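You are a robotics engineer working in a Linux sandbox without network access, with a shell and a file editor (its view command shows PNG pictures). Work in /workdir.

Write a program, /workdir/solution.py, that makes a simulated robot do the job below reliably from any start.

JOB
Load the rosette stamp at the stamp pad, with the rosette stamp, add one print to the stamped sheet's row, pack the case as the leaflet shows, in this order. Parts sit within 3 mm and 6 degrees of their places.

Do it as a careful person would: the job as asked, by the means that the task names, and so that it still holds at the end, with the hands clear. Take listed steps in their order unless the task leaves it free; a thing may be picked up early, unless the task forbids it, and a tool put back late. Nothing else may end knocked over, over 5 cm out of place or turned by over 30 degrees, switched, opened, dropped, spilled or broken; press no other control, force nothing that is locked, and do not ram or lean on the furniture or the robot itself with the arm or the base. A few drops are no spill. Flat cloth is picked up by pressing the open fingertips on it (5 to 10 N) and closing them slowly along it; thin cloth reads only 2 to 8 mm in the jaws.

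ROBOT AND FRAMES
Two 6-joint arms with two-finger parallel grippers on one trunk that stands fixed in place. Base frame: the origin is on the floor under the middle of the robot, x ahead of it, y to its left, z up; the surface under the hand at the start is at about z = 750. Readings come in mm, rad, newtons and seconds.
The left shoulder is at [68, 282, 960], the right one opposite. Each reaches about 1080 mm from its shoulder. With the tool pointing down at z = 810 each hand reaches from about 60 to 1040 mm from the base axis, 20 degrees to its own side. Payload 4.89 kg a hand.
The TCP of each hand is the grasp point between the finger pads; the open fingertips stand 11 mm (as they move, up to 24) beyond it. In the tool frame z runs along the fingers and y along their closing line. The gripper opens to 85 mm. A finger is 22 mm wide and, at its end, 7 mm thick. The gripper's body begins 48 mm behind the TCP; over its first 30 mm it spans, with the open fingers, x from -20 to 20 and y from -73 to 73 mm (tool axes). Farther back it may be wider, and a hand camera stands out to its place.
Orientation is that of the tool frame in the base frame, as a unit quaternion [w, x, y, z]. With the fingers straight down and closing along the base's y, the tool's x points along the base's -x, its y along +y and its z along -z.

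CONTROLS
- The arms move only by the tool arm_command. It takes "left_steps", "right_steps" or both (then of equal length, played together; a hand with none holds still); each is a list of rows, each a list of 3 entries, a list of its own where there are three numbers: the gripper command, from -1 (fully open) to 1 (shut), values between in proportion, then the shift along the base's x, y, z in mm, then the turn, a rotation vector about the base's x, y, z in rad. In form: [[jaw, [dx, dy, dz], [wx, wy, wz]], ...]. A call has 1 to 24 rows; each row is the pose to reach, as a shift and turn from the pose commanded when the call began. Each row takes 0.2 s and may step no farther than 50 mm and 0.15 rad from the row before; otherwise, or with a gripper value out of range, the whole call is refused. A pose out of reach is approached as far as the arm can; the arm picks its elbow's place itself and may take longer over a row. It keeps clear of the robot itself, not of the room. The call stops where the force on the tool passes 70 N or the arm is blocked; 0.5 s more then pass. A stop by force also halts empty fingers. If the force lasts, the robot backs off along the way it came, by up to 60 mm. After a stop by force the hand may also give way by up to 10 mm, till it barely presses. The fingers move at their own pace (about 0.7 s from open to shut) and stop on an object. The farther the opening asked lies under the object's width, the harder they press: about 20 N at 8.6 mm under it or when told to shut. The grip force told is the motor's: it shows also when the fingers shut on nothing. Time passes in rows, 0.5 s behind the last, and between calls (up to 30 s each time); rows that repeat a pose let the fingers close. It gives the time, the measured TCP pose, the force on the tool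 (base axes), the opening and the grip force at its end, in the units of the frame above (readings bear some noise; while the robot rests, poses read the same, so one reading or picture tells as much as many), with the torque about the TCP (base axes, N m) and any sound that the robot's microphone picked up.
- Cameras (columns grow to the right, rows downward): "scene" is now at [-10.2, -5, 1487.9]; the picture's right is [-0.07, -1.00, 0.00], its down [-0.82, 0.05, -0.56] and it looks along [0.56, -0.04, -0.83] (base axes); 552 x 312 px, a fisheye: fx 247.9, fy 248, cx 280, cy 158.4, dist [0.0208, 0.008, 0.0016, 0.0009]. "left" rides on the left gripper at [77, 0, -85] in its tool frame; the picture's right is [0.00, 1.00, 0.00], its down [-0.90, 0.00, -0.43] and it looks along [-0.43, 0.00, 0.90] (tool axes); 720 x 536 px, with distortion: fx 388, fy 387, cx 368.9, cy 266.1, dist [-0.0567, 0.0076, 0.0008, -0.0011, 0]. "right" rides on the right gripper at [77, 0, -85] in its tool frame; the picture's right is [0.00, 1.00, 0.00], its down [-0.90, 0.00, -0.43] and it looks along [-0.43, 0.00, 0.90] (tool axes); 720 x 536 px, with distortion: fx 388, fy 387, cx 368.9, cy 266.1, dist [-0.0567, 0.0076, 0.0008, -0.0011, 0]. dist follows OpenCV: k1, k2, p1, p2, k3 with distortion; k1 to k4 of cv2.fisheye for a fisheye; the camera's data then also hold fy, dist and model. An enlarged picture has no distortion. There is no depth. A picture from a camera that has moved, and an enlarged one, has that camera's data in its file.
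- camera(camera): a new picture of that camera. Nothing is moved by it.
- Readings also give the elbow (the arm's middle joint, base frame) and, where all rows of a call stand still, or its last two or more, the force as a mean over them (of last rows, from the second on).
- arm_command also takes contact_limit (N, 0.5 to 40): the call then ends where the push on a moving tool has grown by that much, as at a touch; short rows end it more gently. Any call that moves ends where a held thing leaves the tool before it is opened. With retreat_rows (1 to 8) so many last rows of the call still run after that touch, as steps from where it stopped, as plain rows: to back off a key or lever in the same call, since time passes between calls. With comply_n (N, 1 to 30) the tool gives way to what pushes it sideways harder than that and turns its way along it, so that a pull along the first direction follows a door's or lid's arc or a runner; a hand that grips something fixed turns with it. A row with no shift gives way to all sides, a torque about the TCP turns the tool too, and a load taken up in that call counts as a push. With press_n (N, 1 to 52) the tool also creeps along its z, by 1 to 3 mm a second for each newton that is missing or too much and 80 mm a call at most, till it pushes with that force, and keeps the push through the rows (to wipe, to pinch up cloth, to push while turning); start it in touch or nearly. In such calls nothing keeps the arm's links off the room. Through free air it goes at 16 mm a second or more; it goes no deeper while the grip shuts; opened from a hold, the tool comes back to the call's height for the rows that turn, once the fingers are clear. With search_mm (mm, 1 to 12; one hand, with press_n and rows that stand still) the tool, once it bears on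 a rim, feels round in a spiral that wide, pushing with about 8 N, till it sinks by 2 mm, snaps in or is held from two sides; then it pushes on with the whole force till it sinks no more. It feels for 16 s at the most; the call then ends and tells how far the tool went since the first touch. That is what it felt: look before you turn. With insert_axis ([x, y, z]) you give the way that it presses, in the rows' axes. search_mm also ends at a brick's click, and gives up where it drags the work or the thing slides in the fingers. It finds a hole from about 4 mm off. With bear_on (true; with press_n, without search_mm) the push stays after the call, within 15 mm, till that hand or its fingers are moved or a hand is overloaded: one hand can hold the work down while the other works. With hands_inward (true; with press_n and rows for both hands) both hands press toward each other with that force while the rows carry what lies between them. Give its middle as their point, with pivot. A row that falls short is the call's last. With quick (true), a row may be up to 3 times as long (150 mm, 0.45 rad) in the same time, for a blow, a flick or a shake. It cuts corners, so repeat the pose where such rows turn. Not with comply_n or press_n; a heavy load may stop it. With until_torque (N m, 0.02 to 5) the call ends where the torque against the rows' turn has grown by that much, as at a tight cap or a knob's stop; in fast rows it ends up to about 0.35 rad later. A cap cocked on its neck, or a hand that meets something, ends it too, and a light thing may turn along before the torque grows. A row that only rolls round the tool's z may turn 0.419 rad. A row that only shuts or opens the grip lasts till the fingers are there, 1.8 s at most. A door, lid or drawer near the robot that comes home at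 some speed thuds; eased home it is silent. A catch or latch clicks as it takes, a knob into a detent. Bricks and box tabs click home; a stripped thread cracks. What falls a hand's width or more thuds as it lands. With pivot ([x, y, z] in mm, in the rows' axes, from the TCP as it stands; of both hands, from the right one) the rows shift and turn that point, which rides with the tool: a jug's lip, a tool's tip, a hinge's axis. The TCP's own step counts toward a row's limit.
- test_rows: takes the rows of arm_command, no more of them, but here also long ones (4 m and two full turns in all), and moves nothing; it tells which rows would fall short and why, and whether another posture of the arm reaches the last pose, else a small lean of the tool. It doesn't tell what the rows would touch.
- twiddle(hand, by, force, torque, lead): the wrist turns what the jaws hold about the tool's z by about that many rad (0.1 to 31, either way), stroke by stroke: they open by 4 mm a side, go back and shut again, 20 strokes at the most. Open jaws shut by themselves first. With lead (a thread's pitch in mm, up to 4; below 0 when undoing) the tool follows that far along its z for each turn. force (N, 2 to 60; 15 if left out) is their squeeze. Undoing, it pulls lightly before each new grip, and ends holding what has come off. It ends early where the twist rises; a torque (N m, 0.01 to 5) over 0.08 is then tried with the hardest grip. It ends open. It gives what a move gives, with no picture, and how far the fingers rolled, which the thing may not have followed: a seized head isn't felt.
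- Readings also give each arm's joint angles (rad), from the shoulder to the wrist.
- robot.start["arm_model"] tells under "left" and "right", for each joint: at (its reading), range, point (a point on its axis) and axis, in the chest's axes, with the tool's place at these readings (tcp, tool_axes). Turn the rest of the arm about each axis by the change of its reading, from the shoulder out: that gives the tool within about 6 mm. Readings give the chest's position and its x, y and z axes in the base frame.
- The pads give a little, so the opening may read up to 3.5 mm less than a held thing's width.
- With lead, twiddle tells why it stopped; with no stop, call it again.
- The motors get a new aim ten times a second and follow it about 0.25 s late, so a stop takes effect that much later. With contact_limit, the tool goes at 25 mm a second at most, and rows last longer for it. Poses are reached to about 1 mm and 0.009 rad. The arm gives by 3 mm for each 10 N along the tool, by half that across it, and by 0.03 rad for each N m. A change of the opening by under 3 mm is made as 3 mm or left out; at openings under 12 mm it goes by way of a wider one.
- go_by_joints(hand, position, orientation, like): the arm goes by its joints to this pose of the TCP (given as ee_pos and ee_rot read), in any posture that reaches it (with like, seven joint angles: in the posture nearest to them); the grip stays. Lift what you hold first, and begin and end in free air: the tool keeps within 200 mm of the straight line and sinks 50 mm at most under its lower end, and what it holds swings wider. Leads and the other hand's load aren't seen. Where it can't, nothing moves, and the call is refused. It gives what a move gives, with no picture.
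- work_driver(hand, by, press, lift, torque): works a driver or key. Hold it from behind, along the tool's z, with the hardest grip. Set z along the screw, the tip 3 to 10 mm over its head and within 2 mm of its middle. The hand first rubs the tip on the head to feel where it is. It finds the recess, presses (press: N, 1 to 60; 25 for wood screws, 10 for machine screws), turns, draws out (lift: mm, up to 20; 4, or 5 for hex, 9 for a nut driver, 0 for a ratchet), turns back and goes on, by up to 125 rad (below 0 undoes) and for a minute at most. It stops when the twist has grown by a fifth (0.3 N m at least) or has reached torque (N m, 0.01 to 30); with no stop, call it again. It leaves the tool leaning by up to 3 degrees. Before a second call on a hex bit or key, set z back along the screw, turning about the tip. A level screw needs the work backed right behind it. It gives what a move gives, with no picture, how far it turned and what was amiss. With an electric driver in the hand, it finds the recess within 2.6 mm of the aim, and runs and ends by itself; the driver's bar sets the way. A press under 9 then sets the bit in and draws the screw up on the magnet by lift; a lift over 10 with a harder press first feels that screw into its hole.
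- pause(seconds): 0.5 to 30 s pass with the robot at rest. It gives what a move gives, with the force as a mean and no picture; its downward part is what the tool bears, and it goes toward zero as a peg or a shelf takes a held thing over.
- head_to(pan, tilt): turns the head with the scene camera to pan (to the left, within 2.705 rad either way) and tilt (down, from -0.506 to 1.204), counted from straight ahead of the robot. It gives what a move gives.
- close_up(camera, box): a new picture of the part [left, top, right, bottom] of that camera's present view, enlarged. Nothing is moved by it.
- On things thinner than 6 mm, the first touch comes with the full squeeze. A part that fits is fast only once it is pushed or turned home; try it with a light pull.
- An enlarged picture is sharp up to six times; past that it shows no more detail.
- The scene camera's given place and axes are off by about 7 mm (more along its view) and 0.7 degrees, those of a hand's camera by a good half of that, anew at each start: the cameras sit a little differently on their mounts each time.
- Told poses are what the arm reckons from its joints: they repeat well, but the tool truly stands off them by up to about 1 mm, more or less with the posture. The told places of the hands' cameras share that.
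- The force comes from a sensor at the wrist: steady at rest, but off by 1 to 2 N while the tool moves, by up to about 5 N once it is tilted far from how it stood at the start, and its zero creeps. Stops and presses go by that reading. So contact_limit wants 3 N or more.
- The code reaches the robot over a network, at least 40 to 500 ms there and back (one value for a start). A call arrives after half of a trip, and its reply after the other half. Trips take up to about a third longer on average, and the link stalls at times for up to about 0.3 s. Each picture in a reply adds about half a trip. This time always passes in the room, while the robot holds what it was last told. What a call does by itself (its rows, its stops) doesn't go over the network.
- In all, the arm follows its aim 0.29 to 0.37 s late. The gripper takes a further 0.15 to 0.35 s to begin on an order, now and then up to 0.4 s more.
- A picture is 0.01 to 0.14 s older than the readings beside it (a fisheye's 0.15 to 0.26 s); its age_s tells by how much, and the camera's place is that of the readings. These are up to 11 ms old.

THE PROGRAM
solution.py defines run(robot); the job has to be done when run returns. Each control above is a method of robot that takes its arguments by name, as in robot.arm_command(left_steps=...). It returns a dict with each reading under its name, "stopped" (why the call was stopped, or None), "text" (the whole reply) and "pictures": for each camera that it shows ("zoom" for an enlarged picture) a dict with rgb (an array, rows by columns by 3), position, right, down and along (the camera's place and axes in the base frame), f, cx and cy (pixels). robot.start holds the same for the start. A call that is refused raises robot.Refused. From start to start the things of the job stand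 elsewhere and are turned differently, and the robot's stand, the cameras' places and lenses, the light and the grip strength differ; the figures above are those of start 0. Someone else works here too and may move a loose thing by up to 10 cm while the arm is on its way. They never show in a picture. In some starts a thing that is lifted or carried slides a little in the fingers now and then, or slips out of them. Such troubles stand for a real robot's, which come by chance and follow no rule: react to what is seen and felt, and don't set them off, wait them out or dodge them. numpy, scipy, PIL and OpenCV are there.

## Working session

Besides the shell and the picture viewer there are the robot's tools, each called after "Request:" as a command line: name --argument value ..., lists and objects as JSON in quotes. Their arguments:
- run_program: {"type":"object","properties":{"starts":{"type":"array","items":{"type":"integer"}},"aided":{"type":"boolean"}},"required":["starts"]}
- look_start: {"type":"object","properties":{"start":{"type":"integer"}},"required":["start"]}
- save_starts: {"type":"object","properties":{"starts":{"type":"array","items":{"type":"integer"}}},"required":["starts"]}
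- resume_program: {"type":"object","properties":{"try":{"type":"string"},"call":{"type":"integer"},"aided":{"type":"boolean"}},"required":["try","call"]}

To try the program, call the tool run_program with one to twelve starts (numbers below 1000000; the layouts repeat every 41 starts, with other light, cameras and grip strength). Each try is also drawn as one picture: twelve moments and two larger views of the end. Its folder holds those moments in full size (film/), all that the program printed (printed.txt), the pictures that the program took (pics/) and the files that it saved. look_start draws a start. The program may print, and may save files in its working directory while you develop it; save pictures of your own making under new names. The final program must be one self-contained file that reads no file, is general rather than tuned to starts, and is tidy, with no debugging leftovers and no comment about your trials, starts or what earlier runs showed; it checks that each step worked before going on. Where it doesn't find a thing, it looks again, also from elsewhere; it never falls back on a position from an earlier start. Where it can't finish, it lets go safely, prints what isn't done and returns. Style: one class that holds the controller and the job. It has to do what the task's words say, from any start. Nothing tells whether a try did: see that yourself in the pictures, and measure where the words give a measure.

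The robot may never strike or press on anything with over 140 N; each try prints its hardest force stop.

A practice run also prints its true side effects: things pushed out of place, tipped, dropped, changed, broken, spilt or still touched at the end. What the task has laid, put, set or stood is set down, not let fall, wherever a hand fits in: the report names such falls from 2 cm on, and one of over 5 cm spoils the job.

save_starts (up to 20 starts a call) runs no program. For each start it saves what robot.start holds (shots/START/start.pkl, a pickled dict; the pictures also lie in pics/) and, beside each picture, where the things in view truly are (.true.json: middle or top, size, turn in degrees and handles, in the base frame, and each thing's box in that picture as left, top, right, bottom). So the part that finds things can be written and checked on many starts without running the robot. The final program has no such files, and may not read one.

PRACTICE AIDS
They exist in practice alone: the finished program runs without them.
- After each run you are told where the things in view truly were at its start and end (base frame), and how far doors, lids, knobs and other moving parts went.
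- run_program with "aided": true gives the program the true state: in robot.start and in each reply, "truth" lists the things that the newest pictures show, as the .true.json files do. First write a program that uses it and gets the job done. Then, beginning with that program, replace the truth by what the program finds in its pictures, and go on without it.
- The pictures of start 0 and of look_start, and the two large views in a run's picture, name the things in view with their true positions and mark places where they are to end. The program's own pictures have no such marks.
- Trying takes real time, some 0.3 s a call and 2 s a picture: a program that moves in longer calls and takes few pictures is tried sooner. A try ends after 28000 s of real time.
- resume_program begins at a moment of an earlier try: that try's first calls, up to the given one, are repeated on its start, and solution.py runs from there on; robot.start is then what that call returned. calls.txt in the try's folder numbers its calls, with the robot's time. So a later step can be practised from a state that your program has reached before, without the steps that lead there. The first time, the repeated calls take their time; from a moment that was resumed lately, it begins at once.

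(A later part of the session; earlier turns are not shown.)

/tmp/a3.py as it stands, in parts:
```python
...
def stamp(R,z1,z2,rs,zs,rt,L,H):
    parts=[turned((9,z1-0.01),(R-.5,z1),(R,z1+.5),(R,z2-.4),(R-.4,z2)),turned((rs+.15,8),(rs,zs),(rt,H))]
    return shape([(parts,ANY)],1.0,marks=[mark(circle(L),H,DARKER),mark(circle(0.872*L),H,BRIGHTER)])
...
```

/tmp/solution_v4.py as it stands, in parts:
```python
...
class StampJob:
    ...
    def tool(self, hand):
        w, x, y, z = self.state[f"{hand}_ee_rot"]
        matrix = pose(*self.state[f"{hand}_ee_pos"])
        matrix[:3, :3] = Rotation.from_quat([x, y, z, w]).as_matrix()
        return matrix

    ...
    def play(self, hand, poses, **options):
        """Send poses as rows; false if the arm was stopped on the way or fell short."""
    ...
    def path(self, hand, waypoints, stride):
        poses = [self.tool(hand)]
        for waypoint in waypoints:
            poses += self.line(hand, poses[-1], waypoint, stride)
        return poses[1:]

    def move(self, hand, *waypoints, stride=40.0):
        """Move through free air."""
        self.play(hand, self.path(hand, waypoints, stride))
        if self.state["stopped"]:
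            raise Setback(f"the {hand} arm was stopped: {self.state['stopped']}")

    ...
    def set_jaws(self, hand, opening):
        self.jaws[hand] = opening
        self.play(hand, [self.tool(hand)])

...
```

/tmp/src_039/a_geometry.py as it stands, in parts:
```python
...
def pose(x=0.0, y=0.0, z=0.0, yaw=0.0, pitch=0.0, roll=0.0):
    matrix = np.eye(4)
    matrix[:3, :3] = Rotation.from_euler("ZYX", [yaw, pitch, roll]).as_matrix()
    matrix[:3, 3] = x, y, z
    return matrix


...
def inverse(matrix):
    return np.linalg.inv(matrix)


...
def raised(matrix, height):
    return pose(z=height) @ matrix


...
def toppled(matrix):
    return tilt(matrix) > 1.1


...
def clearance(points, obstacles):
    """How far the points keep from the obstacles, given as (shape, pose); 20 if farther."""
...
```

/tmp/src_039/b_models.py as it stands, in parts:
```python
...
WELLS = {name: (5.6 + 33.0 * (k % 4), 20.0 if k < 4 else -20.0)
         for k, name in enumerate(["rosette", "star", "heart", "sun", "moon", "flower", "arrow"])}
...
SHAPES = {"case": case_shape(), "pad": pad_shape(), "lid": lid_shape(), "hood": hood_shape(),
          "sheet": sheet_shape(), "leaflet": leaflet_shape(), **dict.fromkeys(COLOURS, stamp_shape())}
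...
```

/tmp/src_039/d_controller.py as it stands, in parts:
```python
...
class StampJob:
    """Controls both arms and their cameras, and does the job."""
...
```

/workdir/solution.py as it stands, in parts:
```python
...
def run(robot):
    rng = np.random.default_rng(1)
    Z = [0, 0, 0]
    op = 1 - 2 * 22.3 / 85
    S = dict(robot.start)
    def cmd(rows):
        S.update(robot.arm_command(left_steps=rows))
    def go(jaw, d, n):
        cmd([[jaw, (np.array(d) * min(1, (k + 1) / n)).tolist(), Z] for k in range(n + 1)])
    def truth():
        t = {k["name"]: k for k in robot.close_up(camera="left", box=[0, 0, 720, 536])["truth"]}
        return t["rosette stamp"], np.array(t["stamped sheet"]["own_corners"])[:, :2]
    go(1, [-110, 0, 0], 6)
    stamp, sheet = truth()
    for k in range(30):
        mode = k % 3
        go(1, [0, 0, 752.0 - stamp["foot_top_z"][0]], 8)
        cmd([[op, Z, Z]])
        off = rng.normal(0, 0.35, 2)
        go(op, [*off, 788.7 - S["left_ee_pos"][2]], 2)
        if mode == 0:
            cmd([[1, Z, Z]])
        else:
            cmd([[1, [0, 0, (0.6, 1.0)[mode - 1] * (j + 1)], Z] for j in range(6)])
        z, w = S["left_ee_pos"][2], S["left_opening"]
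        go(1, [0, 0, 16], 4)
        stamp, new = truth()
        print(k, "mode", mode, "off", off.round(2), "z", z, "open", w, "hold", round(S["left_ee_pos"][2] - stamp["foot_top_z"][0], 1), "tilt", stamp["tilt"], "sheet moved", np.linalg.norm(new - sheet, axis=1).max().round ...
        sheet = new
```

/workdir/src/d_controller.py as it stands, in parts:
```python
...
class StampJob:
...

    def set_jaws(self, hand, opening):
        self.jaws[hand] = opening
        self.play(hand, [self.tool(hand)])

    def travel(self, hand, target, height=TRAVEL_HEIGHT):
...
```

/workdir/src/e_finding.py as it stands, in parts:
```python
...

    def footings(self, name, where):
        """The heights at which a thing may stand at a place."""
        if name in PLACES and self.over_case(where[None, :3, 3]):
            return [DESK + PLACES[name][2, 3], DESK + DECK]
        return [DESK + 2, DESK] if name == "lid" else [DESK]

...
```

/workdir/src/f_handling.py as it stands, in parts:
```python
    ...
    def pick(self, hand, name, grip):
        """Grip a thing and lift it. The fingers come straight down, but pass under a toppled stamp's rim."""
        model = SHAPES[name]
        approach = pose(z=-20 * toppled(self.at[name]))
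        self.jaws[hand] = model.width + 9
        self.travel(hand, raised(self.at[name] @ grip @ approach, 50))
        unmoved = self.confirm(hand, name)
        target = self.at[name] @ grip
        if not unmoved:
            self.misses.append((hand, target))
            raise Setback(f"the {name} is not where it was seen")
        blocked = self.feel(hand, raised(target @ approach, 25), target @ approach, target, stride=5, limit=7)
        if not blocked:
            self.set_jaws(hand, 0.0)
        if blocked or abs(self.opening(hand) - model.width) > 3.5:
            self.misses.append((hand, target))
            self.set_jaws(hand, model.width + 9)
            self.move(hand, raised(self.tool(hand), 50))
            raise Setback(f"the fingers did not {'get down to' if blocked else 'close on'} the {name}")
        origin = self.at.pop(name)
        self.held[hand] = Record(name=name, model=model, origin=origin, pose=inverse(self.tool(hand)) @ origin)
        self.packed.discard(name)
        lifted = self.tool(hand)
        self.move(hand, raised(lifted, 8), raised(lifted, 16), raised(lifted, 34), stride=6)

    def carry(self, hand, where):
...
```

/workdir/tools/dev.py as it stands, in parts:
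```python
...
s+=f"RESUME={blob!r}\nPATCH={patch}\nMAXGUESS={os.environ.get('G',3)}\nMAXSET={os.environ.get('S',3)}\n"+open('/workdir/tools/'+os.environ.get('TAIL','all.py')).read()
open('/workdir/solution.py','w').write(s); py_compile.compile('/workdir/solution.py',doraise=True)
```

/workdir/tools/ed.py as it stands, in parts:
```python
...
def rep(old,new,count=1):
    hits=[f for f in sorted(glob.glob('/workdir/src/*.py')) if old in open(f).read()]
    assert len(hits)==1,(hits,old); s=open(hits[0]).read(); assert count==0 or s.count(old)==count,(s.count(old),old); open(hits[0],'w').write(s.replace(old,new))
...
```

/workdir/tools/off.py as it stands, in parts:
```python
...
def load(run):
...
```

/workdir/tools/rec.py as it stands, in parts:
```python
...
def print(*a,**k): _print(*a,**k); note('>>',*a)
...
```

```bash
cd /workdir && python3 - <<'E'
s=open('solution.py').read()
s=s.replace("mode = k % 3","mode = (2, 2, 0)[k % 3]")
s=s.replace("off = rng.normal(0, 0.35, 2)","off = np.array([rng.normal(0, 0.5), (-1) ** k * rng.uniform(0.7, 1.5)])")
s=s.replace('''print(k, "mode", mode, "off", off.round(2), "z", z, "open", w, "hold"''','''print(k, "m", mode, off.round(1), "h"''').replace('"sheet moved"','"moved"').replace("range(30)","range(36)").replace(", new.mean(0))",")")
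open('solution.py','w').write(s)
E
tail -12 solution.py
```

```text
        cmd([[op, Z, Z]])
        off = np.array([rng.normal(0, 0.5), (-1) ** k * rng.uniform(0.7, 1.5)])
        go(op, [*off, 788.7 - S["left_ee_pos"][2]], 2)
        if mode == 0:
            cmd([[1, Z, Z]])
        else:
            cmd([[1, [0, 0, (0.6, 1.0)[mode - 1] * (j + 1)], Z] for j in range(6)])
        z, w = S["left_ee_pos"][2], S["left_opening"]
        go(1, [0, 0, 16], 4)
        stamp, new = truth()
        print(k, "m", mode, off.round(1), "h", round(S["left_ee_pos"][2] - stamp["foot_top_z"][0], 1), "tilt", stamp["tilt"], "moved", np.linalg.norm(new - sheet, axis=1).max().round())
        sheet = new
```

Request:
resume_program --try "039_start1035" --call 116 --aided true

```text
start 1035: the program ran to its end; ended at 609 s after 218 calls; force stops 0; side effects: lilac stamp is still touched; picture: runs/044_start1035/film.png
truly, at the start (base frame, mm): rosette stamp middle [854.0, 97.0, 763.0], turned -129.0 degrees; stamp pad middle [834.0, 232.0, 757.0], turned -91.0 degrees; stamped sheet middle [722.0, -40.0, 750.0], its own corners [[574.0, 65.0, 750.0], [573.0, -145.0, 750.0], [870.0, -146.0, 750.0], [871.0, 64.0, 750.0]], 100% lying open; stamp case middle [517.0, -308.0, 756.0], turned -101.0 degrees; stamp pad lid middle [833.0, 232.0, 758.0], turned -91.0 degrees; star stamp middle [747.0, 91.0, 763.0], turned -51.0 degrees; sun stamp middle [824.0, -254.0, 767.0], turned -97.0 degrees; moon stamp middle [827.0, -296.0, 767.0], turned -68.0 degrees; flower stamp middle [784.0, -210.0, 767.0], turned -61.0 degrees; arrow stamp middle [781.0, -296.0, 767.0], turned -78.0 degrees; clear hood middle [666.0, -309.0, 778.0], turned -99.0 degrees;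 invoice middle [655.0, -525.0, 750.0], its own corners [[546.0, -457.0, 750.0], [554.0, -604.0, 750.0], [764.0, -593.0, 750.0], [756.0, -446.0, 750.0]], 100% lying open; drop stamp middle [784.0, -340.0, 767.0], turned -112.0 degrees; tick stamp middle [827.0, -341.0, 767.0], turned -91.0 degrees; leaf stamp middle [779.0, -258.0, 767.0], turned -64.0 degrees; phrase stamp middle [680.0, -685.0, 794.0], turned -95.0 degrees
truly, at the end (base frame, mm): rosette stamp middle [748.0, -25.0, 780.0], turned -150.0 degrees; stamp pad middle [488.0, -8.0, 757.0], turned -31.0 degrees; stamped sheet middle [732.0, -58.0, 750.0], its own corners [[583.0, 46.0, 750.0], [584.0, -164.0, 750.0], [881.0, -163.0, 750.0], [880.0, 47.0, 750.0]], 100% lying open; stamp case middle [517.0, -308.0, 756.0], turned -101.0 degrees; stamp pad lid middle [489.0, 142.0, 756.0], turned -32.0 degrees; star stamp middle [746.0, 93.0, 763.0], turned -57.0 degrees; heart stamp middle [827.0, -208.0, 767.0], turned -61.0 degrees; sun stamp middle [824.0, -254.0, 767.0], turned -97.0 degrees; moon stamp middle [827.0, -296.0, 767.0], turned -68.0 degrees; flower stamp middle [784.0, -210.0, 767.0], turned -61.0 degrees; clear hood middle [666.0, -309.0, 778.0], turned -99.0 degrees; leaf stamp middle [779.0, -258.0, 767.0], turned -64.0 degrees; picture stamp tray middle [805.0, -275.0, 756.0], turned -90.0 degrees; leaflet middle [1019.0, -30.0, 883.0], turned -86.0 degrees; rocker blotter middle [580.0, -715.0, 778.0], turned -84.0 degrees; phrase stamp middle [680.0, -685.0, 794.0], turned -95.0 degrees
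0 m 2 [0.2 1.5] h 38.7 tilt 2 moved 1.0
1 m 2 [ 0.2 -1.5] h 38.8 tilt 2 moved 0.0
2 m 0 [0.5 1. ] h 39.5 tilt 2 moved 0.0
3 m 2 [-0.3 -1. ] h 39.5 tilt 1 moved 1.0
4 m 2 [0.2 0.7] h 39.3 tilt 2 moved 1.0
5 m 0 [ 0.  -1.1] h 39.6 tilt 2 moved 0.0
6 m 2 [-0.4  1.3] h 38.7 tilt 1 moved 0.0
7 m 2 [-0.2 -1.1] h 39.2 tilt 2 moved 2.0
8 m 0 [0. 1.] h 38.5 tilt 1 moved 1.0
9 m 2 [-0.4 -0.9] h 39.2 tilt 3 moved 1.0
10 m 2 [0.  0.9] h 38.9 tilt 1 moved 0.0
11 m 0 [ 0.6 -1.5] h 38.1 tilt 2 moved 50.0
12 m 2 [-1.4  1.3] h 39.5 tilt 2 moved 1.0
13 m 2 [-0.1 -0.9] h 39.4 tilt 1 moved 0.0
14 m 0 [0.1 1.5] h 39.4 tilt 2 moved 1.0
15 m 2 [-0.1 -0.8] h 39.8 tilt 2 moved 1.0
16 m 2 [-0.6  1.3] h 38.4 tilt 2 moved 0.0
17 m 0 [ 1.  -1.4] h 38.9 tilt 1 moved 0.0
18 m 2 [0.3 1.1] h 39.0 tilt 2 moved 1.0
19 m 2 [-0.8 -0.7] h 38.7 tilt 2 moved 1.0
20 m 0 [0.1 1.4] h 38.8 tilt 1 moved 0.0
21 m 2 [-0.3 -0.9] h 40.9 tilt 3 moved 0.0
22 m 2 [-0.5  1.1] h 39.6 tilt 1 moved 0.0
23 m 0 [ 0.  -1.3] h 38.9 tilt 2 moved 37.0
24 m 2 [-0.3  1.4] h 39.2 tilt 2 moved 1.0
25 m 2 [ 0.4 -1.3] h 39.3 tilt 2 moved 1.0
26 m 0 [-0.4  1.3] h 39.2 tilt 2 moved 51.0
27 m 2 [-0.3 -0.8] h 39.1 tilt 2 moved 1.0
28 m 2 [-0.5  1.4] h 39.9 tilt 2 moved 4.0
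29 m 0 [-0.  -1.1] h 38.3 tilt 2 moved 0.0
30 m 2 [-0.2  0.7] h 38.9 tilt 2 moved 0.0
31 m 2 [ 0.1 -1.3] h 40.1 tilt 3 moved 1.0
32 m 0 [-0.6  0.9] h 53.4 tilt 0 moved 0.0
33 m 2 [-0.2 -1.2] h 39.6 tilt 1 moved 0.0
34 m 2 [0.4 1.5] h 39.2 tilt 3 moved 0.0
35 m 0 [ 0.1 -1.1] h 38.7 tilt 2 moved 36.0
```

```bash
cd /workdir && grep -n '"sheet"' src/b_models.py src/a_geometry.py; grep -n "def clearance" -A16 src/*.py | cut -d- -f3-; cat > /tmp/e.py <<'E'
from ed import *
rep('''    def set_jaws(self, hand, opening):
        self.jaws[hand] = opening
        self.play(hand, [self.tool(hand)])
''','''    def set_jaws(self, hand, opening, rise=0.0):
        """Open or shut the fingers, with the hand at rest or slowly rising."""
        self.jaws[hand] = opening
        self.play(hand, self.path(hand, [raised(self.tool(hand), rise)], 1.05))
''')
rep('''        """Grip a thing and lift it. The fingers come straight down, but pass under a toppled stamp's rim."""
        model = SHAPES[name]
''','''        """Grip a thing and lift it. The fingers come straight down, but pass under a toppled stamp's rim.
        Over the sheet they shut while rising, since paper creeps away from under a gripped stamp."""
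        model = SHAPES[name]
        rise = 6.0 * (name in WELLS and self.stands_on_sheet(name))
''')
rep('''            self.set_jaws(hand, 0.0)
        if blocked or''','''            self.set_jaws(hand, 0.0, rise)
        if blocked or''')
rep('''        origin = self.at.pop(name)
        self.held[hand] = Record(name=name, model=model, origin=origin, pose=inverse(self.tool(hand)) @ origin)
        self.packed.discard(name)
        lifted = self.tool(hand)
        self.move(hand, raised(lifted, 8), raised(lifted, 16), raised(lifted, 34), stride=6)
''','''        origin, gripping = self.at.pop(name), raised(self.tool(hand), -rise)
        self.held[hand] = Record(name=name, model=model, origin=origin, pose=inverse(gripping) @ origin)
        self.packed.discard(name)
        self.move(hand, raised(gripping, 8), raised(gripping, 16), raised(gripping, 34), stride=6)
''')
rep('''    def footings(self, name, where):
''','''    def stands_on_sheet(self, name):
        foot = self.at[name]
        return not toppled(foot) and clearance(foot[None, :3, 3], [(SHAPES["sheet"], self.at["sheet"])]) < 15

    def footings(self, name, where):
''')
E
cd tools && PYTHONPATH=. python3 /tmp/e.py; cd .. && tools/build.sh && python3 tools/lint.py; diff /tmp/solution_v4.py solution.py
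```

```text
src/b_models.py:191:          "sheet": sheet_shape(), "leaflet": leaflet_shape(), **dict.fromkeys(COLOURS, stamp_shape())}
src/b_models.py:198:ZONES = {"case": (550, -240), "hood": (700, -240), "sheet": (750, 10), "lid": (800, 280), "pad": (800, 280),
src/a_geometry.py:142:def clearance(points, obstacles):
    """How far the points keep from the obstacles, given as (shape, pose); 20 if farther."""
    least = 20.0
    for model, where in obstacles:
        local = transform(inverse(where), points)
        low, high = model.corners.min(axis=0) - least, model.corners.max(axis=0) + least
        near = local[np.all((low < local) & (local < high), axis=1)]
        for part in model.parts if len(near) else ():
            least = min(least, (near @ part.planes[:, :3].T + part.planes[:, 3]).max(axis=1).min())
    return least


def along(loop, spacing):
    """Points spread evenly round a closed line, and the line's direction at each."""
    sides = np.roll(loop, -1, axis=0) - loop
    lengths = np.linalg.norm(sides, axis=1)
    ends = np.cumsum(lengths)
1487 solution.py
unused __init__
1487 lines
721c721,722
<     def set_jaws(self, hand, opening):
---
>     def set_jaws(self, hand, opening, rise=0.0):
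>         """Open or shut the fingers, with the hand at rest or slowly rising."""
723c724
<         self.play(hand, [self.tool(hand)])
---
>         self.play(hand, self.path(hand, [raised(self.tool(hand), rise)], 1.05))
865a867,870
>     def stands_on_sheet(self, name):
>         foot = self.at[name]
>         return not toppled(foot) and clearance(foot[None, :3, 3], [(SHAPES["sheet"], self.at["sheet"])]) < 15
> 
1136c1141,1142
<         """Grip a thing and lift it. The fingers come straight down, but pass under a toppled stamp's rim."""
---
>         """Grip a thing and lift it. The fingers come straight down, but pass under a toppled stamp's rim.
>         Over the sheet they shut while rising, since paper creeps away from under a gripped stamp."""
1137a1144
>         rise = 6.0 * (name in WELLS and self.stands_on_sheet(name))
1148c1155
<             self.set_jaws(hand, 0.0)
---
>             self.set_jaws(hand, 0.0, rise)
1154,1155c1161,1162
<         origin = self.at.pop(name)
<         self.held[hand] = Record(name=name, model=model, origin=origin, pose=inverse(self.tool(hand)) @ origin)
---
>         origin, gripping = self.at.pop(name), raised(self.tool(hand), -rise)
>         self.held[hand] = Record(name=name, model=model, origin=origin, pose=inverse(gripping) @ origin)
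1157,1158c1164
<         lifted = self.tool(hand)
<         self.move(hand, raised(lifted, 8), raised(lifted, 16), raised(lifted, 34), stride=6)
---
>         self.move(hand, raised(gripping, 8), raised(gripping, 16), raised(gripping, 34), stride=6)
```

```bash
cd /workdir && grep -n "def sheet_shape" -A6 src/b_models.py; python3 - <<'E'
import pickle,numpy as np,types
import solution as S
class R:
    Refused=Exception
    start=pickle.load(open('shots/0/start.pkl','rb'))
    def arm_command(s,**k):
        print([(r[0],np.round(r[1],14).tolist(),float(np.abs(r[2]).max())) for r in k['left_steps']]); return {'stopped':None}
j=S.StampJob(R())
j.set_jaws('left',0.0); j.set_jaws('left',0.0,6.0)
j.at['sheet']=S.pose(722,-40,750,-np.pi/2)
for x,y in((856,-25),(854,97),(747,91),(747,75),(600,-140),(500,0)):
    j.at['rosette']=S.pose(x,y,750.4); print(x,y,j.stands_on_sheet('rosette'))
E
rm -rf /tmp/src_045; cp -r src /tmp/src_045
```

```text
180:def sheet_shape():
181-    return shape([([prism(rectangle(210, 297), 0, 0.1)], BRIGHTER)], 3.0, [(rectangle(210, 297), WHITE)])
182-
183-
184-def leaflet_shape():
185-    """A board that leans back on a stand; its frame lies under the middle of its foot."""
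186-    face = [(x, y, z) for x in (-211, 211) for y, z in ((0, 0), (0.6, 0), (148, 274), (148.6, 274))]
[(1.0, [0.0, 0.0, 0.0], 1.942890293094024e-16)]
[(1.0, [0.0, 0.0, 1.0], 1.942890293094024e-16), (1.0, [0.0, 0.0, 2.0], 1.942890293094024e-16), (1.0, [0.0, 0.0, 3.0], 1.942890293094024e-16), (1.0, [0.0, 0.0, 4.0], 1.942890293094024e-16), (1.0, [0.0, 0.0, 5.0], 1.942890293094024e-16), (1.0, [0.0, 0.0, 6.0], 1.942890293094024e-16)]
856 -25 True
854 97 False
747 91 False
747 75 True
600 -140 True
500 0 False
```

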